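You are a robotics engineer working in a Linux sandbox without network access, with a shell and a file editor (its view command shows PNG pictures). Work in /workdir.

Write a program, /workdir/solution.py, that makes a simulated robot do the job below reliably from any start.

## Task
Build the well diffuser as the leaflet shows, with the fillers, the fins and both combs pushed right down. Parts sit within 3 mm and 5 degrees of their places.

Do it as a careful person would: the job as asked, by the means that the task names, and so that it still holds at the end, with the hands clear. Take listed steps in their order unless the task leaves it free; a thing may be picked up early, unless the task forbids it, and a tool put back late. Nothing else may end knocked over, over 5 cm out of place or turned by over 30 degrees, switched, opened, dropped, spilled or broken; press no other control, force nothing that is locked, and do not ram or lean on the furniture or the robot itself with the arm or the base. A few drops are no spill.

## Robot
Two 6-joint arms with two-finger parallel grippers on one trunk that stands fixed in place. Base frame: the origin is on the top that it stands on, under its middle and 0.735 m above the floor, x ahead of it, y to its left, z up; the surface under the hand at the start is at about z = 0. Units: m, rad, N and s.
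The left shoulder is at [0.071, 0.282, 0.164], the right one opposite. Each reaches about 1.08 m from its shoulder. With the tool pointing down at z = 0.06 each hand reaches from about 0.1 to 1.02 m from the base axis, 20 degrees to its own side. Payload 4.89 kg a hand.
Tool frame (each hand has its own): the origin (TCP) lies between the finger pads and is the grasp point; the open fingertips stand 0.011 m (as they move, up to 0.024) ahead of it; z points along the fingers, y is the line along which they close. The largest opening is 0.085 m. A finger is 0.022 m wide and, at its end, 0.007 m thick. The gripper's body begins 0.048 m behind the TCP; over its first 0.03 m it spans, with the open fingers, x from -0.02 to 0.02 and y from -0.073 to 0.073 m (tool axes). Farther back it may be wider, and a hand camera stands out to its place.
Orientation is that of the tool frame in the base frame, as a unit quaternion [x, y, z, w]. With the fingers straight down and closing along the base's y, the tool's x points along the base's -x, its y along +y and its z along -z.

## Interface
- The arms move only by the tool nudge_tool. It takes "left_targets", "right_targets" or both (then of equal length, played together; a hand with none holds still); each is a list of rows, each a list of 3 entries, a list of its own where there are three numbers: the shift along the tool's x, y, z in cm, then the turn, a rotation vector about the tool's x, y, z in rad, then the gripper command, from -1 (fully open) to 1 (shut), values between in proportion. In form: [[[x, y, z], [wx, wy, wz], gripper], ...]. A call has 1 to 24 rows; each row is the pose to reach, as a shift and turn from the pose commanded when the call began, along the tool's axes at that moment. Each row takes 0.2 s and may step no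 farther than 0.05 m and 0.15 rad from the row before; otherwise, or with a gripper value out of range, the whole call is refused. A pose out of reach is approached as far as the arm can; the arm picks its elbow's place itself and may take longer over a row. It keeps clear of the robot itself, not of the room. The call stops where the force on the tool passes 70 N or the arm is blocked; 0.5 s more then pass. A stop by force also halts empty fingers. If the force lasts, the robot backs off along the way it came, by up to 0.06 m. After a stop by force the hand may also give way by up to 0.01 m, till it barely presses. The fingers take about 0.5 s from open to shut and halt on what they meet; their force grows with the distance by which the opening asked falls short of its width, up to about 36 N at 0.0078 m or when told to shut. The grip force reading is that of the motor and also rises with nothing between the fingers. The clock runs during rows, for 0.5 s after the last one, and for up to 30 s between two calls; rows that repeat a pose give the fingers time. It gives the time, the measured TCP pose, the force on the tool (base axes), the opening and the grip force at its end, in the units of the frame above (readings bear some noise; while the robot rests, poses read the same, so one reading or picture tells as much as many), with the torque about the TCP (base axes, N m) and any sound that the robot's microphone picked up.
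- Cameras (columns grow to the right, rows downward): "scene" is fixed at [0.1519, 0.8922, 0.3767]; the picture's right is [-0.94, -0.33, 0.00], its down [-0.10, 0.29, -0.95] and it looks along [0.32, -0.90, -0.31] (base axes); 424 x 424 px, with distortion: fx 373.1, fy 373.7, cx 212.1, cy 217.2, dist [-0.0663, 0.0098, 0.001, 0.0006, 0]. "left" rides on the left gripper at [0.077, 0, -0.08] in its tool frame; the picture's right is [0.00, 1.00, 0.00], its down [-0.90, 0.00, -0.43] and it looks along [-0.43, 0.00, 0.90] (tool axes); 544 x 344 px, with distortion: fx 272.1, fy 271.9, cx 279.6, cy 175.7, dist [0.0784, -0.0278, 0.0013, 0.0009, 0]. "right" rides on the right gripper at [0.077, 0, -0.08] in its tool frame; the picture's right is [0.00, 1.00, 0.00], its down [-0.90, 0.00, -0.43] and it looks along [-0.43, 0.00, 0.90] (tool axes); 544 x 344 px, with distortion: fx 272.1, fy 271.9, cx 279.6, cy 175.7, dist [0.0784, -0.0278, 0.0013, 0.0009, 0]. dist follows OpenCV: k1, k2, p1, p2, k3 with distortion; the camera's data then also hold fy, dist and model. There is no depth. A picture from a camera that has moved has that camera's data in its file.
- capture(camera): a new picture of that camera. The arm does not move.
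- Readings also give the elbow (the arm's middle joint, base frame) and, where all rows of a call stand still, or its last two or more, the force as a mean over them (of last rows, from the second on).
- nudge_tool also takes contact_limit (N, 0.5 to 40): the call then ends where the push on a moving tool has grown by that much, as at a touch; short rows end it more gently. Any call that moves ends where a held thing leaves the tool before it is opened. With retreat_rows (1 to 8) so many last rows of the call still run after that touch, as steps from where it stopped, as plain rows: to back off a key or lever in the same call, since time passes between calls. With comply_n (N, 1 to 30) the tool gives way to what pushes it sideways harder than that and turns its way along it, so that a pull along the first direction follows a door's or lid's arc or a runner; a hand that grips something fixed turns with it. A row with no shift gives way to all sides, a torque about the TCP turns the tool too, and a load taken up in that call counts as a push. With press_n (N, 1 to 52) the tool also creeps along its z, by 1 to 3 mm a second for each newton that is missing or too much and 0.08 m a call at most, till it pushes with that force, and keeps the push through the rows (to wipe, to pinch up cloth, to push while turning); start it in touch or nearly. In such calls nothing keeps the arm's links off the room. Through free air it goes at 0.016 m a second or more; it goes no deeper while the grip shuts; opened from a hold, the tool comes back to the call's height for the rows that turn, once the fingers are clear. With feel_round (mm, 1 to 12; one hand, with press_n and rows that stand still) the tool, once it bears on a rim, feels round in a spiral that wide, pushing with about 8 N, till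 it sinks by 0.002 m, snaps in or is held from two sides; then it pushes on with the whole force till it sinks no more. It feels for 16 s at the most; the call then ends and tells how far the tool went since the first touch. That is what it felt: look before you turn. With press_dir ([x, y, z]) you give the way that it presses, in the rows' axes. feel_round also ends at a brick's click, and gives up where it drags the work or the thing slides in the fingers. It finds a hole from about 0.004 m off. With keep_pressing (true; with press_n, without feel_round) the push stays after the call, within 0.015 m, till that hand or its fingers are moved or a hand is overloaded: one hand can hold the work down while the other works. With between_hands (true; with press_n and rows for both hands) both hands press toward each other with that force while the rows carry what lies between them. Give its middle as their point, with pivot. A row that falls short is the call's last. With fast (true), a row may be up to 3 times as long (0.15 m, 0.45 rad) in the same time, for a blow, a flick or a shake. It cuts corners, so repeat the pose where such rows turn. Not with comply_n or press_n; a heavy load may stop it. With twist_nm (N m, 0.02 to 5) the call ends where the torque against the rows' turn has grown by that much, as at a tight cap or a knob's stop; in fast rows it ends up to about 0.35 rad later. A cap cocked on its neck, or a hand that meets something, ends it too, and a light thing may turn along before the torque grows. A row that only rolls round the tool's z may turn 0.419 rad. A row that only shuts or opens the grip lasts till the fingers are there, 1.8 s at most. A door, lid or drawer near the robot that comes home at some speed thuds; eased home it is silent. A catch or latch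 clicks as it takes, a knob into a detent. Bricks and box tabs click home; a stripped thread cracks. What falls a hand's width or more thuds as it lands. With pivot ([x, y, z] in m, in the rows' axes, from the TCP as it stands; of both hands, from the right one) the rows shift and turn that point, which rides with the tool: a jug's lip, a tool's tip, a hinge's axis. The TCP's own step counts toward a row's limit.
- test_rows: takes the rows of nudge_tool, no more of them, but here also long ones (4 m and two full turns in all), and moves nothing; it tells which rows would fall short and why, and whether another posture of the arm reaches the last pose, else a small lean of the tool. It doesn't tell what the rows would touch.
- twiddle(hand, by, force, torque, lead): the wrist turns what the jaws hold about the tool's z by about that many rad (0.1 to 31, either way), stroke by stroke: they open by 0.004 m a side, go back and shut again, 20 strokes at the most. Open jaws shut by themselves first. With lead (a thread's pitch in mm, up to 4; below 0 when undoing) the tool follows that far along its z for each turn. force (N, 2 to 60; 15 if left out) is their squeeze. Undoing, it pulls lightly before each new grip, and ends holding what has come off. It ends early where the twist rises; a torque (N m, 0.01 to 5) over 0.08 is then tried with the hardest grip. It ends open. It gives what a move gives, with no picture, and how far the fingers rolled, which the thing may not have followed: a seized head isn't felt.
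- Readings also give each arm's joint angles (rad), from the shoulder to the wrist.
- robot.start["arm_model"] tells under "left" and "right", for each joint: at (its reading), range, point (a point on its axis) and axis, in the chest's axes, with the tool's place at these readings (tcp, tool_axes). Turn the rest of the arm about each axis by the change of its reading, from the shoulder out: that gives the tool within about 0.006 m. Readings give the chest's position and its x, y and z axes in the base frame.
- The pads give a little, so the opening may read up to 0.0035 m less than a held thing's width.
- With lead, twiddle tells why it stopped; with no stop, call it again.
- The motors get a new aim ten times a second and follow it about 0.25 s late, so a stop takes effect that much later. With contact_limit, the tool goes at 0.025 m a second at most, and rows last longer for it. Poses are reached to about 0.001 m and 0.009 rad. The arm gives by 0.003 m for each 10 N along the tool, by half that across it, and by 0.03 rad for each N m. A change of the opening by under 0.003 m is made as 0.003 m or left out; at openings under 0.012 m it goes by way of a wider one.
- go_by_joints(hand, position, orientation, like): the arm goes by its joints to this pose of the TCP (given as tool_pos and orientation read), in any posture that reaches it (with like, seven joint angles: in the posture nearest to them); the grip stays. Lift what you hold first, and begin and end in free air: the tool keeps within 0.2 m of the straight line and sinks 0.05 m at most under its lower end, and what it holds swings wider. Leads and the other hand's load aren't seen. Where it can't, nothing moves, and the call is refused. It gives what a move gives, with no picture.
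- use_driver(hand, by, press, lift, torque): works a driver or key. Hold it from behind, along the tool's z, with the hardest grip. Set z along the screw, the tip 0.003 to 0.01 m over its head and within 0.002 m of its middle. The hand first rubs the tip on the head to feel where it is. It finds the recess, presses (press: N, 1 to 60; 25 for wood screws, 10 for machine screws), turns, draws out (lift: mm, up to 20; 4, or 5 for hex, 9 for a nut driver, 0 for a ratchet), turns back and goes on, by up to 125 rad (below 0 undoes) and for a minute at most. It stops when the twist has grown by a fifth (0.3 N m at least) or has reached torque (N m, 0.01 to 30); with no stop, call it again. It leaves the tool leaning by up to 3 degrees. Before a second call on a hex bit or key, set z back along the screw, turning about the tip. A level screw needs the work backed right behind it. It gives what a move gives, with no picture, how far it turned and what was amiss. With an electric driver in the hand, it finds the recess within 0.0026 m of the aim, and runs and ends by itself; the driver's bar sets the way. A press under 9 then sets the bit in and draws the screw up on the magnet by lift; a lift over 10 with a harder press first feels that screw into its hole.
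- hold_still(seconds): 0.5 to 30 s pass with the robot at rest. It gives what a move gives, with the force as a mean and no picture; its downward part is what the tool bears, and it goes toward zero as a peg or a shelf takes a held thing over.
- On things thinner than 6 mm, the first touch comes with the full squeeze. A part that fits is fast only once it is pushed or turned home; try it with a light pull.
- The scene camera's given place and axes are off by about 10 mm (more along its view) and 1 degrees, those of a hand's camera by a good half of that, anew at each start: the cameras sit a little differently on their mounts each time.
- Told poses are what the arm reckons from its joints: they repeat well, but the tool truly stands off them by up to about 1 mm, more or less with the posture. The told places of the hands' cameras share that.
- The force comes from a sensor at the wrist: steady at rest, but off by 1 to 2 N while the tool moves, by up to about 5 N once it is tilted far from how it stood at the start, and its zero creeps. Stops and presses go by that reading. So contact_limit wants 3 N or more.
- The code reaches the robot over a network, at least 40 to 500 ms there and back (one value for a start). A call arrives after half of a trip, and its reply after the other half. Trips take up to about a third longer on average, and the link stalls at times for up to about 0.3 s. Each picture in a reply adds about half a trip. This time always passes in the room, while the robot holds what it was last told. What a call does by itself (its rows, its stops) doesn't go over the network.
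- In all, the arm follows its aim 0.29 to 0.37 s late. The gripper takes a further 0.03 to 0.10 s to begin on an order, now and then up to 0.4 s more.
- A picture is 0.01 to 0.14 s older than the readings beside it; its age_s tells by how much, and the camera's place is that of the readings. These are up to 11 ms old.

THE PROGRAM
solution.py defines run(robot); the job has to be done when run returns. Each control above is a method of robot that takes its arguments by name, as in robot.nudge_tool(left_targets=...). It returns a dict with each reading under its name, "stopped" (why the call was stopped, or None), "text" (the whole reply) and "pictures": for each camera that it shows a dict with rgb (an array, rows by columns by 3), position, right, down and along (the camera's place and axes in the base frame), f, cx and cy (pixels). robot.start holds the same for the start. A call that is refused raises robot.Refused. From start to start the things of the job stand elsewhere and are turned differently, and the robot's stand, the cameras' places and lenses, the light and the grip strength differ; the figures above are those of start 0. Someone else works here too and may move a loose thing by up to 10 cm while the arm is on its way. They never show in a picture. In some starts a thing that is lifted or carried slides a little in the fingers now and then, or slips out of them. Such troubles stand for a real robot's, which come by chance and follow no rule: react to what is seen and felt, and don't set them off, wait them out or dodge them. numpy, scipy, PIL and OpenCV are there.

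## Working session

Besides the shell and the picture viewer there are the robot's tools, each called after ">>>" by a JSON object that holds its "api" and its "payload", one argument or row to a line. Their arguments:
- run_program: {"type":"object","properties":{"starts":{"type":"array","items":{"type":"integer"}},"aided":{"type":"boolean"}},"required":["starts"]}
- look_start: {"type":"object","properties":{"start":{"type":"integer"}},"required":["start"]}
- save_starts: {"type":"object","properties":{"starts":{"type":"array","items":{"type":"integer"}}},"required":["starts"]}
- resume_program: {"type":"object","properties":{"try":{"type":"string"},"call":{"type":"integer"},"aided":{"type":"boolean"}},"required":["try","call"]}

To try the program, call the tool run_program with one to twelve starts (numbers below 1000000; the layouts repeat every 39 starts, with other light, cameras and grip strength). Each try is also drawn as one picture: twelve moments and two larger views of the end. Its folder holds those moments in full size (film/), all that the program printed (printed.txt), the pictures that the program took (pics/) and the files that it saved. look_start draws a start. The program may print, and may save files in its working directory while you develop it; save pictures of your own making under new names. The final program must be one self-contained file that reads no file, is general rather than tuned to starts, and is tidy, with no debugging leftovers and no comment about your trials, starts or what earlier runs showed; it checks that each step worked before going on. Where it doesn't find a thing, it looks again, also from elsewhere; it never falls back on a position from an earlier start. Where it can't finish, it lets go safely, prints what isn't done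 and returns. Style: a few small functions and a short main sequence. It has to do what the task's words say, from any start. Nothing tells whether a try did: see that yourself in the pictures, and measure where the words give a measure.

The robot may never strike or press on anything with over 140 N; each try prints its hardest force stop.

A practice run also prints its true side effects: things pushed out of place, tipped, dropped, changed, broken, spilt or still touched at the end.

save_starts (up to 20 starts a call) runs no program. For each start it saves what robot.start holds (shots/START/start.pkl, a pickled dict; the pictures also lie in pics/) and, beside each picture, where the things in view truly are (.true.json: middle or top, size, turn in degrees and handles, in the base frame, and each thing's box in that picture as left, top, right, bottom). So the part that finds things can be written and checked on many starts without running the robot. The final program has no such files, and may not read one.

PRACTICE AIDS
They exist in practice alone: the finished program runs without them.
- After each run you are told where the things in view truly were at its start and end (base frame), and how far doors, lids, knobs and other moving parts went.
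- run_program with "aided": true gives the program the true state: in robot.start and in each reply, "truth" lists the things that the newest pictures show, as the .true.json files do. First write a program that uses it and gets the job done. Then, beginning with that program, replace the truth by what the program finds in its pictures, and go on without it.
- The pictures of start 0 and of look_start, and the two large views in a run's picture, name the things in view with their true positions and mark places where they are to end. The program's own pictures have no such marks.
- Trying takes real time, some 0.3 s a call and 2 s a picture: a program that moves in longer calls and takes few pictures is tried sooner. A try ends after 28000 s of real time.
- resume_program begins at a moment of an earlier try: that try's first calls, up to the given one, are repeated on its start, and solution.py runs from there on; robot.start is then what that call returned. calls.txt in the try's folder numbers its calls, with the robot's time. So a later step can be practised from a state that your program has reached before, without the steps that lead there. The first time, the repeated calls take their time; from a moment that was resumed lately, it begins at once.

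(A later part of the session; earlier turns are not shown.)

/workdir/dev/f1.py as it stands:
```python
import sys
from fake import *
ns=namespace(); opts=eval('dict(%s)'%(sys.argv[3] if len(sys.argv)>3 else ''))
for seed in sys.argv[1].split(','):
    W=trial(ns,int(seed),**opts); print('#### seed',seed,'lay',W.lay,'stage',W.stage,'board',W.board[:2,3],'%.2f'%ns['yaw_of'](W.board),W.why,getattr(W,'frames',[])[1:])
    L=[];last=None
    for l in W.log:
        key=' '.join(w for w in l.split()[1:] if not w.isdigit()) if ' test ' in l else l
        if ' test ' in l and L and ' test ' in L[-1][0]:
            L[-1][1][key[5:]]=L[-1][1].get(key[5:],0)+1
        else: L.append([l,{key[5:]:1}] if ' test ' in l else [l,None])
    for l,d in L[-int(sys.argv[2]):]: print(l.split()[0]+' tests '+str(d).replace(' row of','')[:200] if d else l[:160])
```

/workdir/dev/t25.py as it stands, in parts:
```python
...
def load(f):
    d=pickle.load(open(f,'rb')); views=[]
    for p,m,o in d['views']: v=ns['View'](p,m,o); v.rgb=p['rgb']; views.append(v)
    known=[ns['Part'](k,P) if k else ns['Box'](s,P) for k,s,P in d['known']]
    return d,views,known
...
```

```bash
cd /workdir/dev; cat fake.py
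```

```text
"""Kinematic stand-in: planning logic only, perception replaced by the truth."""
import pickle,glob,sys,math,traceback,numpy as np
from scipy.spatial.transform import Rotation as Ro
from kin import ik,LO,HI
np.set_printoptions(precision=3,suppress=True,linewidth=200)
LAY={**pickle.load(open('/workdir/dev/lay0.pkl','rb')),**pickle.load(open('/workdir/dev/lay1.pkl','rb'))}
def segs(a,b,c,d):
    u,v,w=b-a,d-c,a-c; A=(u*u).sum(1)+1e-12;B=(u*v).sum(1);C=(v*v).sum(1)+1e-12;D=(u*w).sum(1);E=(v*w).sum(1)
    s=np.clip((B*E-C*D)/(A*C-B*B+1e-14),0,1); t=np.clip((B*s+E)/C,0,1); s=np.clip((B*t-D)/A,0,1)
    return np.linalg.norm(w+s[:,None]*u-t[:,None]*v,axis=1)
N=['base','sh','el_o','el','w1','w2','w3','fl','tcp','cam','foot','m0','m1','o0','o1']; I={k:i for i,k in enumerate(N)}
S=dict(el=('el','w1'),w1=('w1','w2'),w2=('w2','w3'),w3=('w3','fl'),fl=('fl','tcp'),cam=('cam','cam'),sh=('sh','el_o'),up=('sh','el_o'),col=('foot','base'),shl=('base','sh'),fore=('el','w1'),mast=('m0','m1'),ocol=('o0','o1'))
TH={'el-col':0.151,'cam-up':0.105,'w3-shl':0.164,'w3-ocol':0.151,'fl-up':0.111,'cam-shl':0.087,'w3-up':0.154,'w2-col':0.199,'sh-mast':0.063,'cam-col':0.119,'fl-col':0.134,'fl-mast':0.06,'w3-mast':0.07,'cam-fore':0.103,'w1-ocol':0.24,'w1-up':0.136,'cam-mast':0.05,'fl-shl':0.102}
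IDX=np.array([[I[p] for s in k.split('-') for p in S[s]] for k in TH]); THV=np.array(list(TH.values())); THK=list(TH)
RAD=dict(shl=.062,up=.06,el=.05,w1=.045,w2=.045,w3=.045,fl=.02,cam=.025)
PAIR=np.array([[I[p] for p in S[a]+S[b]] for a in RAD for b in RAD]); PR=np.array([RAD[a]+RAD[b]+0.015 for a in RAD for b in RAD])
def points(out,p):
    return np.array([p[k] for k in N[:10]]+[p['base']*(1,1,0),(0,0,0),(0,0,1),p['base']*(1,-1,0),p['base']*(1,-1,1)])
def source(): return ''.join(open(f).read() for f in sorted(glob.glob('/workdir/src/[a-z]_*.py')))
class Fail(BaseException): pass
class World:
    class Refused(Exception): pass
    def __init__(s,ns,seed,echo=False,margin=0.0):
        s.ns,s.rng,s.echo,s.n,s.log,s.margin=ns,np.random.default_rng(seed),echo,0,[],margin
        s.T={};s.q={};s.P={};s.w={'left':.085,'right':.085};s.held={};s.drop_in=None;s.drops=0;s.hits=[];s.moves=0
        s.start={'arm_model':{k:{'point':[[0.06,0.42*o,0]]} for k,o in(('left',1),('right',-1))}}
        for k,o in(('left',1),('right',-1)):
            s.place(k,ns['hand_down']((0.5,0.286*o,0.42),0))
        s.start.update(s.reply())
    def note(s,*a):
        s.log.append(' '.join([f'[{s.n}]']+[str(x) if not isinstance(x,float) else '%.3g'%x for x in a]))
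        if s.echo: print(s.log[-1])
    def place(s,k,T):
        o=1 if k=='left' else -1; q,p=ik(o,T); s.T[k],s.q[k],s.P[k]=T,q,points(o,p)
    def reply(s,stopped=None,text=''):
        r={'stopped':stopped,'text':text+(stopped or '')}
        for k in s.T:
            r.update({k+'_tool_pos':s.T[k][:3,3],k+'_orientation':Ro.from_matrix(s.T[k][:3,:3]).as_quat(),k+'_ft_force':np.zeros(3),k+'_torque':np.zeros(3),k+'_grip_width':s.w[k],k+'_joint angles':np.insert(s.q[k],2,0)})
        return r
    def check(s,k,T,q):
        o=1 if k=='left' else -1; r=ik(o,T,q)
        if r is None: return 'too far',None,None
        bad=(r[0]<LO)|(r[0]>HI)
        if bad.any(): return 'joint %d'%(bad.argmax()+1),None,None
        if np.abs(r[0]-q).max()>1.5: return 'jump',None,None
        P=points(o,r[1]); d=segs(*(P[IDX[:,j]] for j in range(4)))-THV-s.margin
        if d.min()<0: return 'body '+THK[d.argmin()],None,None
        O=s.P['right' if o==1 else 'left']; d=segs(P[PAIR[:,0]],P[PAIR[:,1]],O[PAIR[:,2]],O[PAIR[:,3]])-PR
        if d.min()<0: return 'other arm',None,None
        return None,r[0],P
    def poses(s,kw):
        key=next(k for k in kw if k.endswith('_targets')); k=key[:-8]
        if len(kw[key])>24: raise s.Refused('too many')
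        return k,[s.T[k]@s.ns['pose'](np.array(a)/100,b) for a,b,_ in kw[key]],kw[key]
    def test_rows(s,**kw):
        s.n+=1; k,poses,rows=s.poses(kw); last,q=s.T[k],s.q[k]; ns=s.ns
        for i,T in enumerate(poses):
            D=np.linalg.inv(last)@T; t=ns['turn_of'](D); n=int(max(np.linalg.norm(D[:3,3])/0.04,np.linalg.norm(t)/0.2))+1
            for j in range(1,n+1):
                why,q,_=s.check(k,T if j==n else ns['between'](last,T,j/n),q)
                if why:
                    s.note('  test',k,'row',i+1,'of',len(poses),why); return {'text':'would fall short '+why}
            last=T
        return {'text':'every row is in reach'}
    def nudge_tool(s,**kw):
        s.n+=1; s.moves+=1; k,poses,rows=s.poses(kw); last=s.T[k]
        if s.n>2500: raise Fail('too many calls')
        s.fingers(k,(1-rows[0][2])/2*0.085)
        for T in poses:
            D=np.linalg.inv(last)@T
            if np.linalg.norm(D[:3,3])>0.0501 or np.linalg.norm(s.ns['turn_of'](D))>0.1501 and np.linalg.norm(s.ns['turn_of'](D)[:2])>1e-6: raise s.Refused('step')
            why,q,P=s.check(k,T,s.q[k])
            if why: s.note('  MOVE SHORT',k,why,T[:3,3]); return s.reply(None,'out of reach')
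            if 'contact_limit' in kw and T[2,3]<last[2,3] and k in s.held and s.held[k][0].moved(T@s.held[k][1]@np.linalg.inv(s.held[k][0].place)).corners()[:,2].min()<-0.001:
                return s.reply('the force changed')
            s.T[k],s.q[k],s.P[k]=T,q,P; last=T
            if k in s.held:
                part,G=s.held[k]; part.place=T@G
                if s.drop_in is not None and len(s.held)==1 and part.corners()[:,2].min()>0.03 and 'contact_limit' not in kw:
                    s.drop_in-=1
                    if s.drop_in<0:
                        s.drop_in=None; del s.held[k]; s.w[k]=0; s.fall(part,0.03); s.drops+=1
                        return s.reply('the held thing left the tool')
            if 'contact_limit' not in kw: s.collide(k)
        return s.reply()
    def collide(s,k):
        ns=s.ns; T=s.T[k]; mine=[h[0] for h in s.held.values()]
        pts=ns['apply'](T,[(0,y*(s.w[k]/2+.004),z) for y in(-1,1) for z in(.015,-.01)]+[(0,-.07,-.06),(0,.07,-.06),(.09,0,-.075)])
        for b in s.things():
            if b in mine or b.distance(T[:3,3])>0.25: continue
            core=ns['Box'](b.size-0.003,b.place)
            if (core.distance(pts)==0).any(): s.hit('hand',k,b)
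            if k in s.held and isinstance(b,ns['Part']) and {b.kind,mine[0].kind}!={'fin','comb'}:
                p=s.held[k][0]
                if (core.distance(ns['apply'](p.place,ns['LATTICE']*(p.size-0.003)))==0).any(): s.hit('load',k,b)
        for name,r in(('w1',.055),('w2',.055),('w3',.05)):
            if s.P[k][I[name],2]<0.16 and (s.P[k][I[name],2]<r or any(b.distance(s.P[k][I[name]])<r for b in s.things() if b not in mine)): s.hit(name,k,None)
    def hit(s,what,k,b):
        h=(what,getattr(b,'kind','box'))
        if h not in s.hits: s.hits.append(h); s.note('HIT',what,k,h[1],s.T[k][:3,3])
    def things(s): return [s.ns['BOARD'].moved(s.board),*s.parts,*s.stands.values()]
    def fingers(s,k,opening):
        ns=s.ns; T=s.T[k]
        if k in s.held:
            if opening>s.w[k]+0.001:
                part=s.held.pop(k)[0]; s.w[k]=opening
                if not any(h[0] is part for h in s.held.values()): s.release(part)
            return
        for part in s.parts if opening<0.001 and s.w[k]>0.001 else ():
            G=np.linalg.inv(T)@part.place; w=np.abs(G[1,:3])@part.size
            if part.distance(ns['apply'](T,[(0,0,z) for z in(0,0.005,0.01,0.015,.02)])).min()<0.002 and w<s.w[k]+0.002 and abs(G[1,3])<0.006:
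                s.held[k]=(part,G); s.w[k]=w; return
        s.w[k]=opening
    def is_home(s,part):
        return any(kind==part.kind and np.linalg.norm((s.board@h-part.place)[:3,3])<0.004 and part.place[2,2]>0.99 for kind,h in s.ns['LEAFLET'])
    def release(s,part):
        if s.is_home(part): return
        low=part.corners()[:,2].min(); s.note('RELEASED',part.kind,part.place[:3,3],'low',low)
        if part.thin and part.place[2,2]>0.99 and part.kind in s.stands and s.stands[part.kind].distance(part.place[:3,3]*(1,1,0))<0.001 and low<0.012: s.stray=part; return
        ax=np.abs(part.place[2,:3]).argmax()
        if low<0.004 and (not part.thin or ax==1):
            part.place=s.ns['laid_flat'](part).place; s.stray=part; return
        s.fall(part,0.01)
    def fall(s,part,scatter):
        ns,rng=s.ns,s.rng; at=part.place[:2,3].copy()
        for i in range(300):
            k=rng.choice([1,-1]) if part.thin else rng.choice([0,1,-1,2],p=[.3,.27,.27,.16])
            P=ns['flat'](*(at+rng.normal(size=2)*scatter*rng.choice([1,1,2.5])*(1+i/50)),part.size[1 if k%2 else 2]/2,rng.uniform(-np.pi,np.pi))@ns['pose'](turn=(k*np.pi/2,0,0))
            pts=ns['apply'](P,np.stack(np.meshgrid(np.linspace(-.5,.5,25),*[np.linspace(-.5,.5,7)]*2),-1).reshape(-1,3)*part.size)
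            if min(np.linalg.norm(pts[:,:2]-c,axis=1).min()-r for c,r in(((0.06,.42),.085),((0.06,-.42),.085),((0,0),.05)))<0 or (pts[:,0]+0.12*np.abs(pts[:,1])).max()>0.6 or pts[:,0].min()<-0.05: continue
            others=[b for b in s.things() if b is not part]; under=[b for b in others if b.distance(pts).min()<0.001]
            if under:
                if rng.random()>0.3: continue
                top=max(b.height for b in others+ns['dowels'](s.board) if b.distance(pts*(1,1,0)+(0,0,b.place[2,3])).min()<0.001)
                tops=[b for b in others if abs(b.height-top)<0.002]
                sup=pts[np.any([b.distance(pts*(1,1,0)+(0,0,b.place[2,3]))<0.002 for b in tops],0)] if tops else []
                if len(sup)<10: continue
                loc=ns['apply'](np.linalg.inv(P),sup); flatax=[0,2 if k%2 else 1]
                if not all(loc[:,a].min()<-0.005 and loc[:,a].max()>0.005 for a in flatax): continue
                P[2,3]+=top
            part.place=P; s.stray=part; s.note('FELL',part.kind,P[:3,3],'quarter',k,'yaw',float(np.arctan2(P[1,0],P[0,0]))); return
        raise Fail('no place to fall')
def namespace(src=None):
    ns={}; exec(compile(src or source(),'sol','exec'),ns); return ns
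def stub(ns,W):
    Part,Arm,Bench=ns['Part'],ns['Arm'],ns['Bench']; rng=W.rng
    ns['note']=lambda *a:W.note(*a) if a[0] in('==','DROPPED','stray','move ended','drag','NB') else None
    ns['leans']=ns['true_stray']=ns['truth']=lambda *a:None
    class V:
        def __init__(s,arm): s.tool,s.mount=arm.tool,arm.mount
    Arm.look=lambda a:V(a)
    def push(a,force,stroke=None,**o):
        if stroke is not None:
            p=W.stray=min(W.parts,key=lambda p:p.distance(ns['apply'](a.tool,(0,0,0.008)))); a.move(ns['pose'](stroke)@a.aim,contact_limit=5); p.place=ns['pose'](stroke)@p.place; p.place[2,3]=np.abs(p.place[2,:3])@p.size/2
            if any(b.distance(ns['apply'](p.place,ns['LATTICE']*p.size)).min()==0 for b in W.things() if b is not p): W.fall(p,0.01)
        return True
    Arm.push=push
    def sight_board(b,view,hidden=()): b.board=W.board@ns['flat'](*rng.normal(size=2)*2e-4,0,0); return True
    Bench.sight_board=sight_board
    Bench.spot_board=lambda b,v:True
    ns['calibrate']=lambda views,board,fitted:(board,1,None)
    def nearest(part): return min((p for p in W.parts if p.kind==part.kind),key=lambda p:np.linalg.norm((p.place-part.place)[:3,3]))
    def fit_standing(above,beside,part,*a):
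        p=nearest(part)
        return part.place if np.linalg.norm((p.place-part.place)[:3,3])<0.004 and p.place[2,2]>0.99 else None
    ns['fit_standing']=fit_standing; ns['seated']=lambda a,b,part,o:np.linalg.norm((nearest(part).place-part.place)[:3,3])<0.004
    sits=ns.setdefault('_sits',Bench.sits)
    Bench.sits=lambda b,arm,kind,side:sits(b,arm,kind,side) if kind in('fin','comb') else ns['seated'](0,0,Part(kind,b.board@side),0)
    def spot_parts(b,view,kind): b.loose+=[Part(p.kind,p.place.copy()) for p in W.parts if p.kind==kind and p.place[2,2]>0.99 and not W.is_home(p) and p.corners()[:,2].min()<0.01 and all(h[0] is not p for h in W.held.values())]
    Bench.spot_parts=spot_parts
    def locate_stray(views,kind,known,near,likely):
        p=getattr(W,'stray',None) or nearest(Part(kind,ns['pose'](near)))
        return (Part(kind,p.place.copy()),1.0) if np.linalg.norm((p.place[:3,3]-near)[:2])<0.25 else (Part(kind,ns['pose'](near)),0)
    ns['locate_stray']=locate_stray; ns['right_way_up']=lambda v,part,h=():part
    ns['fit_held']=ns['fit_end']=lambda view,held:held
    def gauge(bench,arm,held,side):
        spot=ns['resting_place'](bench,held,side) if held.thin else side
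        ns['carry'](bench,arm,held,spot)
        if held.thin: arm.move(bench.board@spot@np.linalg.inv(held.place),contact_limit=6)
        return held
    ns['gauge']=gauge
def scene(ns,W,lay,stage,jitter):
    rng=W.rng; L=LAY[lay]; Part,Box,flat=ns['Part'],ns['Box'],ns['flat']
    W.board=L['board']@flat(0,0,0,np.pi*rng.integers(2)); W.stands={k:Box(*v) for k,v in L['stands'].items()}; W.parts=[Part(k,P.copy()) for k,P in L['loose']]
    for _ in range(50 if jitter else 0):  # someone has moved a filler, or the board
        b=rng.choice(6); fill=[p for p in W.parts if not p.thin]; old=W.board if b==5 else fill[b].place
        new=ns['shift'](*rng.uniform(-jitter,jitter,2))@old@flat(0,0,0,rng.normal()*0.3); box=ns['BOARD'].moved(new) if b==5 else Part(fill[b].kind,new)
        pts=ns['apply'](box.place,np.stack(np.meshgrid(*[np.linspace(-.5,.5,15)]*2,[0]),-1).reshape(-1,3)*box.size)
        others=[x for i,x in enumerate(W.things()) if (i>0 if b==5 else x is not fill[b])]
        if min(x.distance(pts).min() for x in others)>0.015 and min(np.linalg.norm(pts[:,:2]-c,axis=1).min() for c in((0.06,.42),(0.06,-.42)))>0.11 and pts[:,0].min()>0.06 and (pts[:,0]+0.12*np.abs(pts[:,1])).max()<0.58:
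            if b==5: W.board=new
            else: fill[b].place=new
            break
    b=ns['Bench'](W); b.board=W.board.copy(); b.stands=dict(W.stands); b.loose=[Part(p.kind,p.place.copy()) for p in W.parts]
    for a in b.arms: a.calibrated=bool(np.linalg.norm(b.board[:2,3]-a.base)<0.85)
    for kind,home in ns['LEAFLET'][:stage]:
        p=ns['next_part'](b,kind); t=next(x for x in W.parts if np.allclose(x.place,p.place)); b.remove(p); t.place=W.board@home; b.fitted.append(Part(kind,home))
    for a in b.arms: b.park(a)
    return b
def trial(ns,seed,echo=False,drop=True,jitter=0.0,lay=None,stage=None,count=1):
    W=World(ns,seed,echo); rng=W.rng; stub(ns,W); a,c=rng.choice(sorted(LAY)),rng.choice([0,1,2,3,4,0,1,2,3,4,5,6,7,8,9,10,11,12,13,14,13,14])
    lay=a if lay is None else lay; stage=c if stage is None else stage
    b=scene(ns,W,lay,stage,jitter); W.drop_in=int(rng.integers(0,25)) if drop else None; W.bench=b; why=None
    try:
        for kind,home in ns['LEAFLET'][stage:stage+count]:
            ns['install'](b,kind,home); b.fitted.append(ns['Part'](kind,home))
        if sum(map(W.is_home,W.parts))!=len(b.fitted): why='not home'
        if len(b.fitted)==15: b.inspect()
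        else:
            for arm in b.arms: b.park(arm)
    except (ns['Stuck'],W.Refused,Fail) as e: why=str(e); W.frames=[f.name for f in traceback.extract_tb(e.__traceback__)]
    except Exception as e: why='CRASH '+traceback.format_exc()[-400:]
    W.lay,W.stage,W.why=lay,stage,why
    return W
if __name__=='__main__':
    import collections,multiprocessing as mp
    a,n=int(sys.argv[1]),int(sys.argv[2]); opts=eval('dict(%s)'%(sys.argv[3] if len(sys.argv)>3 else '')); ns=namespace()
    def one(seed):
        W=trial(ns,seed,**opts); return seed,W.lay,W.stage,W.why,W.hits,W.n,sum('MOVE SHORT' in l for l in W.log)
    with mp.get_context('fork').Pool(2) as p: R=p.map(one,range(a,a+n),1)
    G=collections.defaultdict(list)
    for seed,lay,stage,why,hits,calls,short in R:
        if why: G[why.replace('low ','').replace('middling ','').replace('high ','')].append(f'{seed}/{lay}/{stage}')
        for h in hits: G['HIT %s %s'%h].append(f'{seed}')
        if short: G['(move short)'].append(f'{seed}')
    print('failed',sum(r[3] is not None for r in R),'of',n,'calls',np.percentile([r[5] for r in R],[50,95,100]))
    for k,v in sorted(G.items(),key=lambda x:-len(x[1])): print(len(v),k,' '.join(v[:10]))
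```

```bash
cd /workdir/dev; export OMP_NUM_THREADS=1 OPENBLAS_NUM_THREADS=1; python3 f1.py 1,2 30 drop=False,stage=0,count=15,lay=19 2>&1 | tail -70; python3 - <<'E'
import pickle,numpy as np
np.set_printoptions(precision=3,suppress=True)
L={**pickle.load(open('lay0.pkl','rb')),**pickle.load(open('lay1.pkl','rb'))}[19]
print(L['board'][:3,3]); 
for k,P in L['loose']: print(k,P[:3,3],np.arctan2(P[1,0],P[0,0]))
E
ls ../runs | tail -5
```

```text
#### seed 1 lay 19 stage 0 board [ 0.344 -0.522] -1.58 a fallen low filler was not found ['install', 'find_stray']
[5] tests {'right body w3-shl': 9, 'right body el-col': 15}
[30] == low filler right at [ 0.087 -0.592  0.012] grip [ 0.682 -0.     0.732] [0.016 0.    0.02 ]
[50] drag [-74.832 -50.001   0.   ] [-0. -0.  1.] [  0.   0. -15.] [0. 0. 0.]
[55] tests {'right too far': 3, 'right other arm': 9}
[75] stray 0 [0.3  0.25 0.  ] [0. 0. 1.]
[92] stray 0 [0.4  0.05 0.  ] [0. 0. 1.]
[109] stray 0 [ 0.12 -0.12  0.  ] [0. 0. 1.]
[127] stray 0 [ 0.28 -0.2   0.  ] [0. 0. 1.]
[144] stray 0 [ 0.4  -0.35  0.  ] [0. 0. 1.]
#### seed 2 lay 19 stage 0 board [ 0.344 -0.522] 1.57 a fallen low filler was not found ['install', 'find_stray']
[5] tests {'right body w3-shl': 9, 'right body el-col': 15}
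[30] == low filler right at [ 0.087 -0.592  0.012] grip [ 0.682 -0.     0.732] [0.016 0.    0.02 ]
[50] drag [-74.832 -50.001   0.   ] [-0. -0.  1.] [  0.   0. -15.] [0. 0. 0.]
[55] tests {'right too far': 3, 'right other arm': 9}
[75] stray 0 [0.3  0.25 0.  ] [0. 0. 1.]
[92] stray 0 [0.4  0.05 0.  ] [0. 0. 1.]
[109] stray 0 [ 0.12 -0.12  0.  ] [0. 0. 1.]
[127] stray 0 [ 0.28 -0.2   0.  ] [0. 0. 1.]
[144] stray 0 [ 0.4  -0.35  0.  ] [0. 0. 1.]
[ 0.344 -0.522  0.   ]
low filler [ 0.087 -0.592  0.012] -0.001732304027932312
low filler [0.443 0.738 0.012] 1.317847336907217
middling filler [ 0.33  -0.759  0.018] 2.8391968052871563
high filler [ 0.35  -0.823  0.024] 0.12433097430660416
comb [ 0.106 -0.905  0.04 ] 3.0543261909900767
comb [ 0.103 -0.941  0.04 ] 3.0543261909900767
middling filler [ 0.076 -0.807  0.018] 0.004249842601073285
fin [ 0.247 -0.286  0.045] 0.0
fin [ 0.247 -0.258  0.045] 0.0
fin [ 0.247 -0.23   0.045] 0.0
fin [ 0.247 -0.202  0.045] 0.0
fin [ 0.247 -0.174  0.045] 0.0
fin [ 0.247 -0.146  0.045] 0.0
fin [ 0.247 -0.118  0.045] 0.0
fin [ 0.247 -0.09   0.045] 0.0
073_start177
073_start178
073_start179
074_start175
074_start179
```

```bash
cd /workdir; grep -a "==\|sighting\|drag\|hand\|DROP" runs/074_start175/printed.txt | head -60; ls runs/074_start175; cat dev/lay.py | head -40; ls shots | tr '\n' ' '
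```

```text
calls.pkl
calls.txt
film
film.png
notes.txt
pics
printed.txt
solution.py
import json,glob,pickle,numpy as np
for s in range(39):
    th={}
    for c in ['scene','left','right']:
        for t in json.load(open(f'shots/{s}/pics/000_{c}.true.json'))['things']:
            th[(t['name'],tuple(t['centre']))]=t
    st=pickle.load(open(f'shots/{s}/start.pkl','rb'))
    o=f"{s:2d} "
    fins=[t for t in th.values() if 'fin' in t['name']]
    for t in th.values():
        if 'board' in t['name']: o+=f"B{t['centre'][:2]} {t['yaw']} "
    if fins: o+=f"F{len(fins)} {np.mean([t['centre'][:2] for t in fins],0).round(3)} {fins[0]['yaw']} "
    cb=[t for t in th.values() if 'comb' in t['name']]
    if cb: o+=f"C{len(cb)} {np.mean([t['centre'][:2] for t in cb],0).round(3)} {[c['yaw'] for c in cb]} "
    for t in th.values():
        if 'filler' in t['name']: o+=f"{t['name'][0]}({t['centre'][0]:.2f},{t['centre'][1]:.2f},{t['yaw']:.0f}) "
    print(o)
    print('     ', set((t['name'],tuple(t['size']),tuple(t['foot_top_z'])) for t in th.values() if not any(k in t['name'] for k in ['fin','comb','filler','board'])), st['left_tool_pos'], st['right_tool_pos'], st['chest position'])
0 1 10 11 12 13 14 15 16 17 18 19 2 20 200 201 202 203 204 205 206 207 208 209 21 210 211 212 213 214 215 216 217 218 219 22 220 221 222 223 224 225 226 227 228 229 23 230 231 232 233 234 235 236 237 238 239 24 240 241 242 243 244 245 246 247 248 249 25 250 251 252 253 254 255 256 257 258 259 26 260 261 262 263 264 265 266 267 268 269 27 270 271 272 273 274 275 276 277 278 279 28 280 281 282 283 284 285 286 287 288 289 29 290 291 292 293 294 295 296 297 298 299 3 30 31 32 33 34 35 36 37 38 4 5 6 7 8 9 
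```

```bash
cd /workdir; grep -a "==\|sighting\|drag\|hand\|DROP" runs/074_start175/notes.txt | head -60; cat dev/layouts.py | head -50; python3 - <<'E'
import json
for s in (19,214,253,292):
  th={}
  for c in ['scene','left','right']:
    for t in json.load(open(f'/workdir/shots/{s}/pics/000_{c}.true.json'))['things']:
        th[(t['name'],tuple(t['centre']))]=t
  print(s,[(t['name'],t['centre']) for t in th.values() if 'filler' in t['name'] or 'board' in t['name']])
E
```

```text
[25] sighting fin 0.747 1 [ 0.247 -0.188]
[25] sighting low filler 0.726 0.316 [0.36  0.164]
[25] sighting low filler 0.602 0.92 [ 0.084 -0.593]
[25] sighting low filler 0.488 0.702 [0.441 0.739]
[25] sighting high filler 0.519 0.549 [0.335 0.288]
[25] sighting high filler 0.489 0.648 [0.425 0.661]
[28] sighting middling filler 0.845 0.927 [ 0.333 -0.763]
[28] sighting high filler 0.496 0.882 [ 0.347 -0.826]
[31] sighting comb 0.528 1 [ 0.105 -0.923]
[31] sighting middling filler 0.757 0.911 [ 0.079 -0.807]
[34] sighting fin 0.722 1 [ 0.247 -0.188]
[52] == low filler right at [ 0.087 -0.592  0.012] grip 0 [0.016 0.    0.02 ] -0.682
[65] sighting low filler 0.714 0.614 [ 0.137 -0.696]
[65] sighting low filler 0.705 0.895 [ 0.16  -0.575]
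[85] == low filler right at [ 0.164 -0.575  0.012] grip 0 [0.011 0.    0.021] -0.479
[113] sighting low filler 0.494 0.456 [0.44  0.739]
[118] sighting low filler 0.727 0.325 [0.36  0.165]
[121] sighting low filler 0.475 1 [ 0.135 -0.694]
[123] == low filler right at [ 0.138 -0.695  0.012] grip 0 [ 0.    -0.     0.019] -1.22e-16
[144] == middling filler right at [ 0.33  -0.759  0.018] grip 0 [ 0.    -0.     0.021] -1.22e-16
[168] == middling filler right at [ 0.076 -0.807  0.018] grip 0 [ 0.    -0.     0.021] -1.22e-16
[181] TEXT stopped in row 19 (right hand): the held thing left the tool; the commanded pose is now the measured one
[181] DROPPED middling filler [ 0.254 -0.672  0.143]
[209] == middling filler right at [ 0.225 -0.693  0.018] grip 0 [ 0.    -0.     0.021] -1.22e-16
[219] TEXT stopped in row 1 (right hand): the held thing left the tool; the commanded pose is now the measured one
[219] DROPPED middling filler [ 0.226 -0.693  0.072]
[247] == middling filler right at [ 0.227 -0.692  0.018] grip 0 [ 0.    -0.     0.021] -1.22e-16
[266] == high filler right at [ 0.35  -0.823  0.024] grip 0 [-0.     0.     0.037] 1.22e-16
[294] == fin right at [ 0.247 -0.286  0.045] grip 0 [0.014 0.    0.041] 1.22e-16
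[342] == fin right at [ 0.247 -0.258  0.045] grip 0 [-0.016  0.     0.041] 1.22e-16
[388] == fin right at [ 0.247 -0.23   0.045] grip 0 [-0.016  0.     0.041] 1.22e-16
[432] == fin right at [ 0.247 -0.202  0.045] grip 0 [-0.016  0.     0.047] 1.22e-16
[478] == fin right at [ 0.247 -0.174  0.045] grip 0 [-0.016  0.     0.047] 1.22e-16
[524] == fin right at [ 0.247 -0.146  0.045] grip 0 [-0.016  0.     0.041] 1.22e-16
[570] == fin right at [ 0.247 -0.118  0.045] grip 0 [-0.016  0.     0.041] 1.22e-16
[631] == fin right at [ 0.247 -0.09   0.045] grip 0 [-0.016  0.     0.041] 1.22e-16
[678] == comb right at [ 0.106 -0.905  0.04 ] grip 0 [-0.068  0.     0.036] 1.22e-16
[738] == comb right at [ 0.103 -0.941  0.04 ] grip 0 [-0.068  0.     0.036] 1.22e-16
import json,pickle,numpy as np,glob
def layout(s):
    th={}
    for c in ['scene','left','right']:
        for t in json.load(open(f'/workdir/shots/{s}/pics/000_{c}.true.json'))['things']:
            th[(t['name'],tuple(np.round(t['centre'],2)))]=t
    for f in glob.glob('/workdir/runs/01[01]_start*/log.pkl'):
        if int(f.split('start')[1].split('/')[0])%39==s:
            L=pickle.load(open(f,'rb'))
            for t in L[0].get('all',[]):
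                if not any(u['name']==t['name'] and np.linalg.norm(np.subtract(u['centre'],t['centre']))<0.012 for u in th.values()): th[(t['name'],tuple(np.round(t['centre'],2)))]=t
    return list(th.values())
if __name__=='__main__':
  for s in range(39):
    T=layout(s); st=pickle.load(open(f'/workdir/shots/{s}/start.pkl','rb'))
    def near(name,b):
        P=[np.array(t['centre'][:2])+u*t['size'][0]/2*np.array([np.cos(np.radians(t['yaw'])),np.sin(np.radians(t['yaw']))]) for t in T if name in t['name'] for u in np.linspace(-1,1,9)]
        if not P: return '   -   '
        d=np.array(P)-b; r=np.linalg.norm(d,axis=1); k=r<0.23
        return f'{r.min():.2f}'+(f" az {np.degrees(np.arctan2(d[k,1],d[k,0])).min():.0f}..{np.degrees(np.arctan2(d[k,1],d[k,0])).max():.0f}" if k.any() else '')
    B=[t for t in T if 'board' in t['name']]
    print(s,'n',len(T),'finL',near('fin',(.06,.42)),'finR',near('fin',(.06,-.42)),'comb',near('comb',(.06,-.42)),'B',B and (B[0]['centre'][:2],B[0]['yaw']),'hL %.2f hR %.2f'%(-st['left_joint angles'][0],-st['right_joint angles'][0]), np.round(st['left_tool_pos'],2),np.round(st['right_tool_pos'],2))
19 [('grooved backboard', [0.344, -0.523, 0.016]), ('low well filler', [0.087, -0.595, 0.012]), ('low well filler', [0.137, -0.697, 0.012]), ('middling well filler', [0.076, -0.807, 0.018]), ('middling well filler', [0.33, -0.761, 0.018]), ('high well filler', [0.349, -0.825, 0.024])]
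214 [('grooved backboard', [0.344, -0.523, 0.016]), ('low well filler', [0.087, -0.595, 0.012]), ('low well filler', [0.137, -0.697, 0.012]), ('middling well filler', [0.075, -0.808, 0.018]), ('middling well filler', [0.33, -0.761, 0.018]), ('high well filler', [0.349, -0.825, 0.024])]
253 [('grooved backboard', [0.344, -0.523, 0.016]), ('low well filler', [0.087, -0.595, 0.012]), ('low well filler', [0.137, -0.697, 0.012]), ('middling well filler', [0.076, -0.807, 0.018]), ('middling well filler', [0.33, -0.761, 0.018]), ('high well filler', [0.349, -0.825, 0.024])]
292 [('grooved backboard', [0.344, -0.523, 0.016]), ('low well filler', [0.087, -0.595, 0.012]), ('low well filler', [0.137, -0.697, 0.012]), ('middling well filler', [0.076, -0.807, 0.018]), ('middling well filler', [0.33, -0.761, 0.018]), ('high well filler', [0.349, -0.825, 0.024])]
```

```bash
cd /workdir/dev; python3 - <<'E'
import glob,re,pickle,numpy as np,collections
LAY={**pickle.load(open('lay0.pkl','rb')),**pickle.load(open('lay1.pkl','rb'))}
LAY[19]['loose'][1][1][:2,3]=(0.137,-0.697)
R=[]
for f in sorted(glob.glob('../runs/0[4-7]*/notes.txt')):
    s=int(f.split('start')[1].split('/')[0]); L=LAY[s%39]; seen_eq=False
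    for l in open(f,errors='ignore'):
        if ' == ' in l: seen_eq=True
        m=re.match(r'\[(\d+)\] sighting (\w+ filler) ([\d.]+) ([\d.e-]+) \[(.*)\]',l)
        if m:
            xy=np.array(m[5].split(),float); d=min(np.linalg.norm(P[:2,3]-xy) for k,P in L['loose'] if k==m[2])
            dany=min(np.linalg.norm(P[:2,3]-xy) for k,P in L['loose'] if 'filler' in k)
            R.append((f.split('/')[2],s%39,m[2],float(m[3]),float(m[4]),d,dany,seen_eq,xy))
T=[r for r in R if r[5]<0.02 and not r[7]]; F=[r for r in R if r[5]>=0.02 and not r[7]]
print(len(T),len(F))
print('true share',np.percentile([r[4] for r in T],[0,1,2,5,10,25,50]))
print(np.histogram([r[4] for r in T],np.arange(0.3,1.05,0.05)))
print(np.histogram([r[4] for r in F],np.arange(0.3,1.05,0.05)))
for r in sorted(F,key=lambda r:-r[4])[:25]: print(r)
print('low true')
for r in sorted(T,key=lambda r:r[4])[:60:2]: print(r)
E
```

```text
Traceback (most recent call last):
  File "<stdin>", line 6, in <module>
KeyError: 26
```

```bash
cd /workdir; cat src/c_things.py src/c_ustrays.py
```

```text
# ---------------------------------------------------------------- the board

BOARD = Box((0.276, 0.152, 0.018), shift(z=0.009))
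BOARD_TOP = 0.018
PITCH = 0.034
GROOVE_WIDTH, GROOVE_LENGTH, GROOVE_FLOOR = 0.0048, 0.131, 0.008
GROOVES = (np.arange(8) - 3.5) * PITCH
HALF_TURN = np.radians(np.arange(0, 180, 4.0))


def groove_edges(x):
    found = []
    for side in (-1, 1):
        wall, end = x + side * GROOVE_WIDTH / 2, side * GROOVE_LENGTH / 2
        found.append(edge((wall, -0.062, BOARD_TOP), (wall, 0.062, BOARD_TOP), (side, 0, 0), 0.008))
        found.append(edge((x - 0.002, end, BOARD_TOP), (x + 0.002, end, BOARD_TOP), (0, side, 0), 0.0013))
    return np.vstack(found)


def assembly_model(fitted):
    """The edges of the board with some parts in it as seen from an eye, and what may hide them when it lies at a pose."""
    plates = [part for part in fitted if part.thin]
    grooves = [groove_edges(x) for x in GROOVES if not any(abs(part.place[0, 3] - x) < 0.001 for part in plates)]
    cores = [Box(part.size - 0.0005, part.place) for part in fitted] + dowels(np.eye(4))

    def edges(eye):
        found = [BOARD.edges(eye), *grooves]
        for part in plates:
            samples = part.edges(eye)
            found.append(samples[~part.in_notch(apply(inv(part.place), samples[:, :3]))])
        found = np.vstack(found)
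        return found[found[:, 2] > BOARD_TOP - 1e-6]

    return edges, lambda place: [box.moved(place) for box in cores]


def dowels(board):
    return [Box((0.009, 0.009, 0.013), board @ shift(well * PITCH, y, 0.0255))
            for well in (-3, -1, 0, 1, 3) for y in (-0.03, 0.03)]


def blobs(view, mask, height, least):
    """Middle and radius, on a level plane, of the patches of a mask that are big enough."""
    labels, _ = ndimage.label(mask)
    for k, window in enumerate(ndimage.find_objects(labels)):
        if np.sum(labels[window] == k + 1) > 30:
            rows, columns = window
            ends = np.array([view.ground((c, r), height) for c in (columns.start, columns.stop) for r in (rows.start, rows.stop)])
            radius = np.linalg.norm(ends - ends.mean(0), axis=1).max()
            if least < radius < 0.5:
                yield ends.mean(0), radius


def evidence(view, kind, hidden=()):
    return np.where(view.covered([*view.fingers, *hidden]), 0.5, view.wood(kind)).astype(np.float32)


def calibrate(views, board, fitted):
    """Where the camera really sits on the hand, and the board, from several views of the board."""
    mount = views[-1].mount

    def unpack(x):
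        for view in views:
            view.mount = mount @ pose(x[3:6], x[6:])
        return board @ flat(x[0], x[1], 0, x[2])

    spread = [0.02, 0.02, 0.05] + [0.005, 0.005, 0.03] + [0.005] * 3
    return align(views, *assembly_model(fitted), unpack, spread, (10, 7, 4, 2, 2))


def fit_board(view, guess, fitted, hidden, spread, reaches):
    """The best fit of the board's edges from a guess, or from a little beside it; gives the share that fits and the pose."""
    edges, cores = assembly_model(fitted)
    fits = []
    for x, y in ((0, 0), (-0.004, 0), (0.004, 0), (0, -0.003), (0, 0.003)):
        place, share, _ = align([view], edges, lambda place: [*cores(place), *hidden],
                                lambda change: guess @ shift(x, y) @ pose(change[:3], change[3:]), spread, reaches)
        fits.append((share, place))
        if share > 0.78:
            break
    return max(fits, key=lambda fit: fit[0])


# ---------------------------------------------------------------- the parts

KINDS = {  # size (long side first, then the gripped one), wood, height of the middle as laid out
    "low filler": ((0.1, 0.029, 0.024), "yellow", 0.012),
    "middling filler": ((0.1, 0.029, 0.036), "red", 0.018),
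    "high filler": ((0.1, 0.029, 0.048), "walnut", 0.024),
    "fin": ((0.13, 0.004, 0.074), "ply", 0.045),
    "comb": ((0.266, 0.006, 0.064), "walnut", 0.040),
}
ROWS = {"fin": (8, 0.028, (0.08, 0.23, 0.026)), "comb": (2, 0.036, (0.16, 0.064, 0.026))}  # count, spacing, stand


class Part(Box):
    def __init__(self, kind, place):
        super().__init__(KINDS[kind][0], place)
        self.kind, self.wood, self.thin = kind, KINDS[kind][1], kind in ROWS

    def moved(self, T):
        return Part(self.kind, T @ self.place)

    def showing(self):
        """The box and the colour that tell it from above; fins stand so close that only their tops do."""
        if self.kind == "fin":
            return Box((*self.size[:2], 0), self.place @ shift(z=self.size[2] / 2)), "ply top"
        return self, self.wood

    def in_notch(self, points):
        """Which of some points, given in its own frame, lie where the wood is cut away."""
        x, z = points[..., 0], points[..., 2]
        if self.kind == "fin":
            return (np.abs(np.abs(x) - 0.054) < 0.0045) & (z > 0.005)
        if self.kind == "comb":
            return (np.abs(x % PITCH - PITCH / 2) < 0.0035) & (z < 0)
        return np.zeros(x.shape, bool)

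    def cuts(self):
        """Points in its notches or holes, in its own frame."""
        if self.kind == "fin":
            return np.array([(x, 0, z) for x in (-0.054, 0.054) for z in (0.012, 0.022, 0.032)])
        if self.kind == "comb":
            return np.array([(x, 0, z) for x in GROOVES for z in (-0.008, -0.02)])
        return np.array([(x, 0, -self.size[2] / 2) for x in (-0.03, 0.03)])

    def outline(self, eye):
        """Samples of all its outer edges, in its own frame."""
        samples = Box(self.size, np.eye(4)).edges(eye)
        return samples[~self.in_notch(samples[:, :3])]

    def own_edges(self, eye):
        """The edges that show well, in its own frame: of a thin part those along its top and, from the side, its uprights."""
        if not self.thin:
            return self.outline(eye)
        x, y, z = self.size / 2
        runs = [(-0.048, 0.048), (-x, -0.0594), (0.0594, x)] if self.kind == "fin" else [(-x, x)]
        sides = [edge((a, s * y, z), (b, s * y, z), spacing=0.003) for a, b in runs for s in (-1, 1)]
        return np.vstack(sides + [self.uprights(eye)] * int(abs(eye[1]) > 0.025))

    def uprights(self, eye):
        """The ends of a thin part and the walls of its notches."""
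        x, y, z = self.size / 2
        face = np.sign(eye[1]) * y
        if self.kind == "fin":
            walls = [(notch + wall, face, 0.008, 0.031) for notch in (-0.054, 0.054) for wall in (-0.0034, 0.0034)]
        else:
            walls = [(slot + wall, face, -0.026, -0.002) for slot in GROOVES for wall in (-0.0024, 0.0024)]
        ends = [(s * x, -face if s * eye[0] > x else face, -z, z) for s in (-1, 1)]
        return np.vstack([edge((at, aside, low), (at, aside, high), spacing=0.003) for at, aside, low, high in walls + ends])


def fit_pose(views, edges, place, spread, others, reaches):
    """Refine a pose on some pictures; spread gives the freedom along and about its own axes."""
    return align(views, edges, lambda _: others, lambda x: place @ pose(x[:3], x[3:]), spread, reaches)


LEVEL = (0.01, 0.01, 1e-6, 1e-6, 1e-6, 0.1)


def standing(kind, count):
    """One filler, or a row of fins or combs, as laid out about the origin."""
    spacing = ROWS[kind][1] if kind in ROWS else 0
    return [Part(kind, shift(0, (k - (count - 1) / 2) * spacing, KINDS[kind][2])) for k in range(count)]


def locate_parts(view, parts, near, reach, yaws, hidden):
    """Match a group of standing parts, given about the origin, to a picture near some place."""
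    mask, boxes = evidence(view, parts[0].showing()[1], hidden), [part.showing()[0] for part in parts]
    _, place = locate(view, mask, boxes, near, reach, yaws, 0.002)
    yaws = yaw_of(place) + np.radians(np.arange(-4, 4.1, 1))
    return locate(view, mask, boxes, place[:2, 3], 0.006, yaws, 0.001)


def sightings(view, kind, count, hidden):
    """Scored guesses at where a kind of part stands in a picture."""
    parts = standing(kind, count)
    mask = view.wood(parts[0].wood) & ~view.covered([*view.fingers, *hidden])
    mask = ndimage.binary_closing(ndimage.binary_opening(mask, iterations=2 - parts[0].thin), iterations=3)
    length = parts[0].size[0]
    for near, radius in blobs(view, mask, KINDS[kind][2], 0.25 * length):
        yield locate_parts(view, parts, near, max(radius - 0.4 * length, 0.03) + 0.03 * parts[0].thin, HALF_TURN, hidden)


def locate_one(view, part, hidden):
    """Match one standing part to a picture, close to where it is thought to be."""
    alone = part.moved(inv(flat(*part.place[:2, 3], 0, yaw_of(part.place))))
    box, wood = alone.showing()
    yaws = yaw_of(part.place) + np.radians(np.arange(-6, 6.1, 0.5 if part.thin else 2))
    reach, rim = {"fin": (0.012, 0.005), "comb": (0.016, 0.005)}.get(part.kind, (0.025, 0.008))
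    score, place = locate(view, evidence(view, wood, hidden), [box], part.place[:2, 3], reach, yaws, 0.0008, rim)
    return score, place @ alone.place


def best_shift(view, part, samples, alongs, ups=(0,), pitches=(0,), stiffness=2):
    """Of many shifts and turns of a part in its own plane, the one that puts these edges where the picture has some."""
    light = np.log(view.light + 0.04)
    light[view.covered(view.fingers)] = np.nan
    pixels = view.project(apply(part.place, samples[:, :3]))
    along = view.project(apply(part.place, samples[:, :3] + 1e-3 * samples[:, 3:6])) - pixels
    across = 1.2 * along[:, ::-1] * (1, -1) / np.linalg.norm(along, axis=1, keepdims=True)
    moves = np.array([(x, 0, z) for x in alongs for z in ups])
    best = -np.inf, part.place
    for pitch in pitches:
        turned = pose(turn=(0, pitch, 0))
        pixels = view.project(apply(part.place, apply(turned, samples[:, :3]) + moves[:, None]))
        step = np.nan_to_num(sample(light, pixels + across, np.nan) - sample(light, pixels - across, np.nan))
        contrast = 1 - 1 / (1 + np.linalg.norm(step, axis=2) / 0.4)
        scores = contrast.mean(1) - np.abs(moves) @ (stiffness, 0, 5) - 0.3 * abs(pitch)
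        if scores.max() > best[0]:
            best = scores.max(), part.place @ shift(*moves[scores.argmax()]) @ turned
    return best[1]


def ends_fit(view, part, place, others):
    """Whether a picture from the side shows a thin part's ends and notches where a pose has them."""
    share = fit_pose([view], part.uprights, place, [1e-6] * 6, others, (2,))[1]
    note("  ends", share)  #D
    return share > 0.47


def fit_standing(above, beside, part, hidden, others):
    """The pose of a loose part from close by, or None if it is not about where it was."""
    score, place = locate_one(above, part, hidden)
    if part.thin:
        place = place @ shift(-(inv(part.place) @ place)[0, 3])
        samples = part.uprights(apply(inv(place), beside.eye))
        samples = samples[~np.any([box.hides(beside.eye, apply(place, samples[:, :3])) for box in others], 0)]
        place = best_shift(beside, Part(part.kind, place), samples, np.arange(-0.03, 0.03, 0.0004), stiffness=1)
    views, reaches = ([above, beside], (3, 2, 2)) if part.thin else ([above], (6, 4, 2, 2))
    place, share, loose = fit_pose(views, part.own_edges, place, LEVEL, others, reaches)
    note("part", part.kind, score, share, loose[[0, 1, 5]] * 1e3, (inv(part.place) @ place)[:2, 3] * 1e3, yaw_of(inv(part.place) @ place) * 1e3)  #D
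    good = share > 0.55 and loose[0] < 0.002 and (ends_fit(beside, part, place, others) if part.thin else score > 0.5)
    return place if good else None


def seated(above, beside, part, others):
    """Whether two pictures show a thin part level in its place; a fin may lean in its groove, but not perch on its end."""
    def fit(pitch):
        guess = leaning @ pose((0, 0, abs(pitch) * part.size[0] / 2), (0, pitch, 0))
        return fit_pose([above, beside], part.own_edges, guess, (0.005, 0.002, 0.003, 0.03, 0.03, 0.01), others, (3, 2, 2))

    score, top = locate_one(above, part, [])
    foot = shift(z=-part.size[2] / 2)
    leaning = part.place @ foot @ pose(turn=(-(inv(part.place) @ top)[1, 3] / part.size[2], 0, 0)) @ inv(foot)
    place, share, _ = fit(0)
    ends = apply(inv(part.place) @ place, [(s * part.size[0] / 2, 0, 0) for s in (-1, 1)])
    note("  seated", ends.mean(0)[0] * 1e3, ends[:, 2] * 1e3, part.kind, score, share)  #D
    if np.abs(ends[:, 2]).max() > 0.03 * part.size[0]:
        return False
    if part.kind == "comb":  # the fins hide its slots, but also fix it lengthwise
        return score > 0.45 and share > 0.55
    perched = any(fit(pitch)[1] > share + 0.1 for pitch in (-0.077, 0.077))
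    return not perched and abs(ends[:, 0].mean()) < 0.003 and ends_fit(beside, part, place, others)


def fit_held(view, held):
    """The pose in the hand of a filler that may have slid."""
    part = held.moved(view.tool)
    place = best_shift(view, part, part.outline(apply(inv(part.place), view.eye)), np.arange(-0.008, 0.008, 0.0006),
                       np.arange(-0.009, 0.003, 0.0006), np.arange(-0.15, 0.151, 0.01))
    place = fit_pose([view], part.outline, place, (0.002, 0.0002, 0.002, 1e-6, 0.02, 1e-6), [], (2, 2, 2))[0]
    note("held", 1, "change", (inv(part.place) @ place)[:3, 3] * 1e3, turn_of(inv(part.place) @ place)[1] * 1e3)  #D
    return Part(held.kind, inv(view.tool) @ place)


def fit_end(view, held):
    """The pose in the hand of a comb, set lengthwise by the end that the camera looks down on."""
    part = held.moved(view.tool)
    x, y, z = part.size / 2 * np.sign(apply(inv(part.place), view.eye))
    rims = np.vstack([edge((x, -y, height), (x, y, height), spacing=0.001) for height in (-z, z)])
    place = best_shift(view, part, rims, np.arange(-30, 31) * 1e-4, stiffness=15)
    note("  end", (inv(part.place) @ place)[0, 3] * 1e3)  #D
    return Part(held.kind, inv(view.tool) @ place)


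def home(kind, x=0.0, y=0.0):
    """A part's pose in the board's frame."""
    foot = GROOVE_FLOOR if kind == "fin" else BOARD_TOP
    return flat(x, y, foot + KINDS[kind][0][2] / 2, 0 if kind == "comb" else np.pi / 2)


LEAFLET = [(kind, home(kind, side * well * PITCH)) for kind, well in (("low filler", 3), ("middling filler", 1)) for side in (-1, 1)]
LEAFLET += [("high filler", home("high filler"))]
LEAFLET += [("fin", home("fin", x)) for x in GROOVES]
LEAFLET += [("comb", home("comb", y=side * 0.054)) for side in (-1, 1)]


# ---------------------------------------------------------------- a part that has fallen

UPSIDE_DOWN = pose(turn=(np.pi, 0, 0))


def unexplained(view, wood, known):
    """Per pixel, how much its colour speaks for or against a stray part of this wood."""
    own = view.wood(wood)
    gain = np.where(own, 1, -1).astype(np.float32)
    for box in known:
        area = ndimage.binary_dilation(view.covered([box]), iterations=2)
        gain[area] = np.clip(gain[area], -0.3, 0.1 if own[area].sum() > 0.45 * area.sum() else 0.4)
    gain[view.covered(view.fingers)] = 0
    return cv2.GaussianBlur(gain, (0, 0), 1.5)


def cover(views, gains, size, turns, spots):
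    """For many poses of a block, how well its faces cover the unexplained wood in all pictures."""
    steps = [(np.arange(n) + 0.5) / n - 0.5 for n in np.minimum(size // 0.01 + 1, 7)]
    total = 0
    for axis in range(3):
        face = np.stack(np.meshgrid(*steps[:axis], [0.5], *steps[axis + 1:]), -1).reshape(-1, 3) * size @ turns.transpose(0, 2, 1)
        for view, gain in zip(views, gains):
            facing = np.sum(turns[:, :, axis] * (view.eye - spots), 1) / np.linalg.norm(view.eye - spots, axis=1) ** 3 * view.eye[2] ** 2
            points = spots[:, None] + np.sign(facing)[:, None, None] * face
            total += sample(gain, view.project(points)).mean(1) * np.abs(facing) * size.min() / size[axis]
    return total / len(views)


def best_cover(views, gains, size, near, reach, chance):
    """Breed poses of a block about some spot towards the one that covers best."""
    n = 3000
    rolls = np.where(chance.random(n) < 0.6, chance.integers(2, size=n) * np.pi / 2, chance.uniform(0, np.pi, n))
    turns = Rotation.from_euler("ZX", np.column_stack([chance.uniform(0, np.pi, n), rolls])).as_matrix()
    spots = chance.uniform((-reach, -reach, -0.1), (reach, reach, 0.1), (n, 3)) + (*near[:2], 0)
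    levers = np.array([0.03, 0.4 * size[0], 0.4 * size[0]])
    for stride in np.geomspace(0.02, 0.0015, 20):
        spots[:, 2] = np.maximum(spots[:, 2], np.abs(turns[:, 2]) @ size / 2)
        scores = cover(views, gains, size, turns, spots) - 0.3 * np.linalg.norm(spots[:, :2] - near[:2], axis=1) - spots[:, 2]
        parents = np.repeat(np.argsort(-scores)[:40], 12)
        noise = stride * chance.normal(size=(2, len(parents), 3)) * chance.random((2, len(parents), 3))
        noise[:, 0] = 0
        spots = spots[parents] + np.einsum("nij,nj->ni", turns[parents], noise[0] * (size[0] / 0.08, 1, 1))
        turns = turns[parents] @ Rotation.from_rotvec(noise[1] / levers).as_matrix()
    return pose(spots[0], Rotation.from_matrix(turns[0]).as_rotvec())


def cut_contrast(views, part, hidden):
    """How clearly a part's notches or holes show where they should; a middling value if no picture can tell."""
    points = part.cuts()
    contrasts = []
    for view in views:
        eye = apply(inv(part.place), view.eye)
        if (abs(eye[1]) if part.thin else -eye[2]) > 0.5 * np.linalg.norm(eye):
            light = np.log(view.light + 0.002)
            light[view.covered([*view.fingers, *hidden])] = np.nan
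            left, cut, right = sample(light, view.project(apply(part.place, [points + (x, 0, 0) for x in (-0.008, 0, 0.008)])), np.nan)
            contrasts += [*np.minimum(np.linalg.norm(cut - left, axis=1), np.linalg.norm(cut - right, axis=1))]
    contrasts = np.array(contrasts)[np.isfinite(contrasts)]
    return np.median(contrasts) if len(contrasts) else 0.4


def right_way_up(views, part, hidden=()):
    ways = [part, Part(part.kind, part.place @ UPSIDE_DOWN)]
    note("  cuts", [round(float(cut_contrast(views, way, hidden)), 2) for way in ways])  #D
    return max(ways, key=lambda way: cut_contrast(views, way, hidden))


def laid_flat(part):
    """A part that lies about flat on the bench top, set quite flat."""
    axis = np.abs(part.place[2, :3]).argmax()
    if np.abs(part.corners()[:, 2] - part.size[axis] / 2).max() > part.size[axis] / 2 + 0.004:
        return part
    up = part.place[:3, axis] * np.sign(part.place[2, axis])
    place = pose(turn=np.cross(up, (0, 0, 1))) @ part.place
    place[:3, 3] = *part.place[:2, 3], part.size[axis] / 2
    return Part(part.kind, place)


def locate_stray(views, kind, known, near, likely):
    """A part in any pose near a spot or at some likely ones, and how sure that is."""
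    def fit(guess):
        place, share, _ = fit_pose(views, part.outline, guess, [0.005] * 3 + [0.1] * 3, cores, (6, 4, 2, 2))
        covering = cover(views, gains, part.size, place[None, :3, :3], place[None, :3, 3])[0]
        solid = rigid if part.thin and abs(place[2, 1]) < 0.3 else rigid + slotted
        clash = sum(np.mean(box.distance(apply(place, LATTICE * part.size * 0.8)) == 0) for box in solid)
        note("  stray?", share, covering, clash, place[:3, 3], place[2, :3])  #D
        return share + 0.5 * min(covering, 0.6) - 2 * clash, place

    part, chance = Part(kind, np.eye(4)), np.random.default_rng(len(views))
    gains = [unexplained(view, part.wood, known) for view in views]
    cores = [Box(box.size - 0.003, box.place) for box in known]
    rigid = [box for box in known if isinstance(box, Part) and {box.kind, kind} != {"fin", "comb"}]  # those two interlock
    slotted = [Box(box.size - 0.006, box.place) for box in known if not isinstance(box, Part)]  # they take upright plates only
    guesses = [place for place in likely if np.linalg.norm(place[:2, 3] - near[:2]) < 0.2]
    guesses += [best_cover(views, gains, part.size, near, reach, chance) for reach in (0.06, 0.1, 0.15, 0.25)]
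    best = max(map(fit, guesses), key=lambda found: found[0])
    rolls = [pose(turn=(k * np.pi / 4, 0, 0)) for k in (1, 2, 3)]
    slides = [shift(x, 0, z) for x, z in ((-0.02, 0), (0.02, 0), (-0.01, 0), (0.01, 0), (0, -0.006), (0, 0.006), (0, 0))]
    for change in slides if part.thin else rolls:
        best = max(best, fit(best[1] @ change), key=lambda found: found[0])
    return right_way_up(views, laid_flat(Part(kind, best[1]))), best[0]
```

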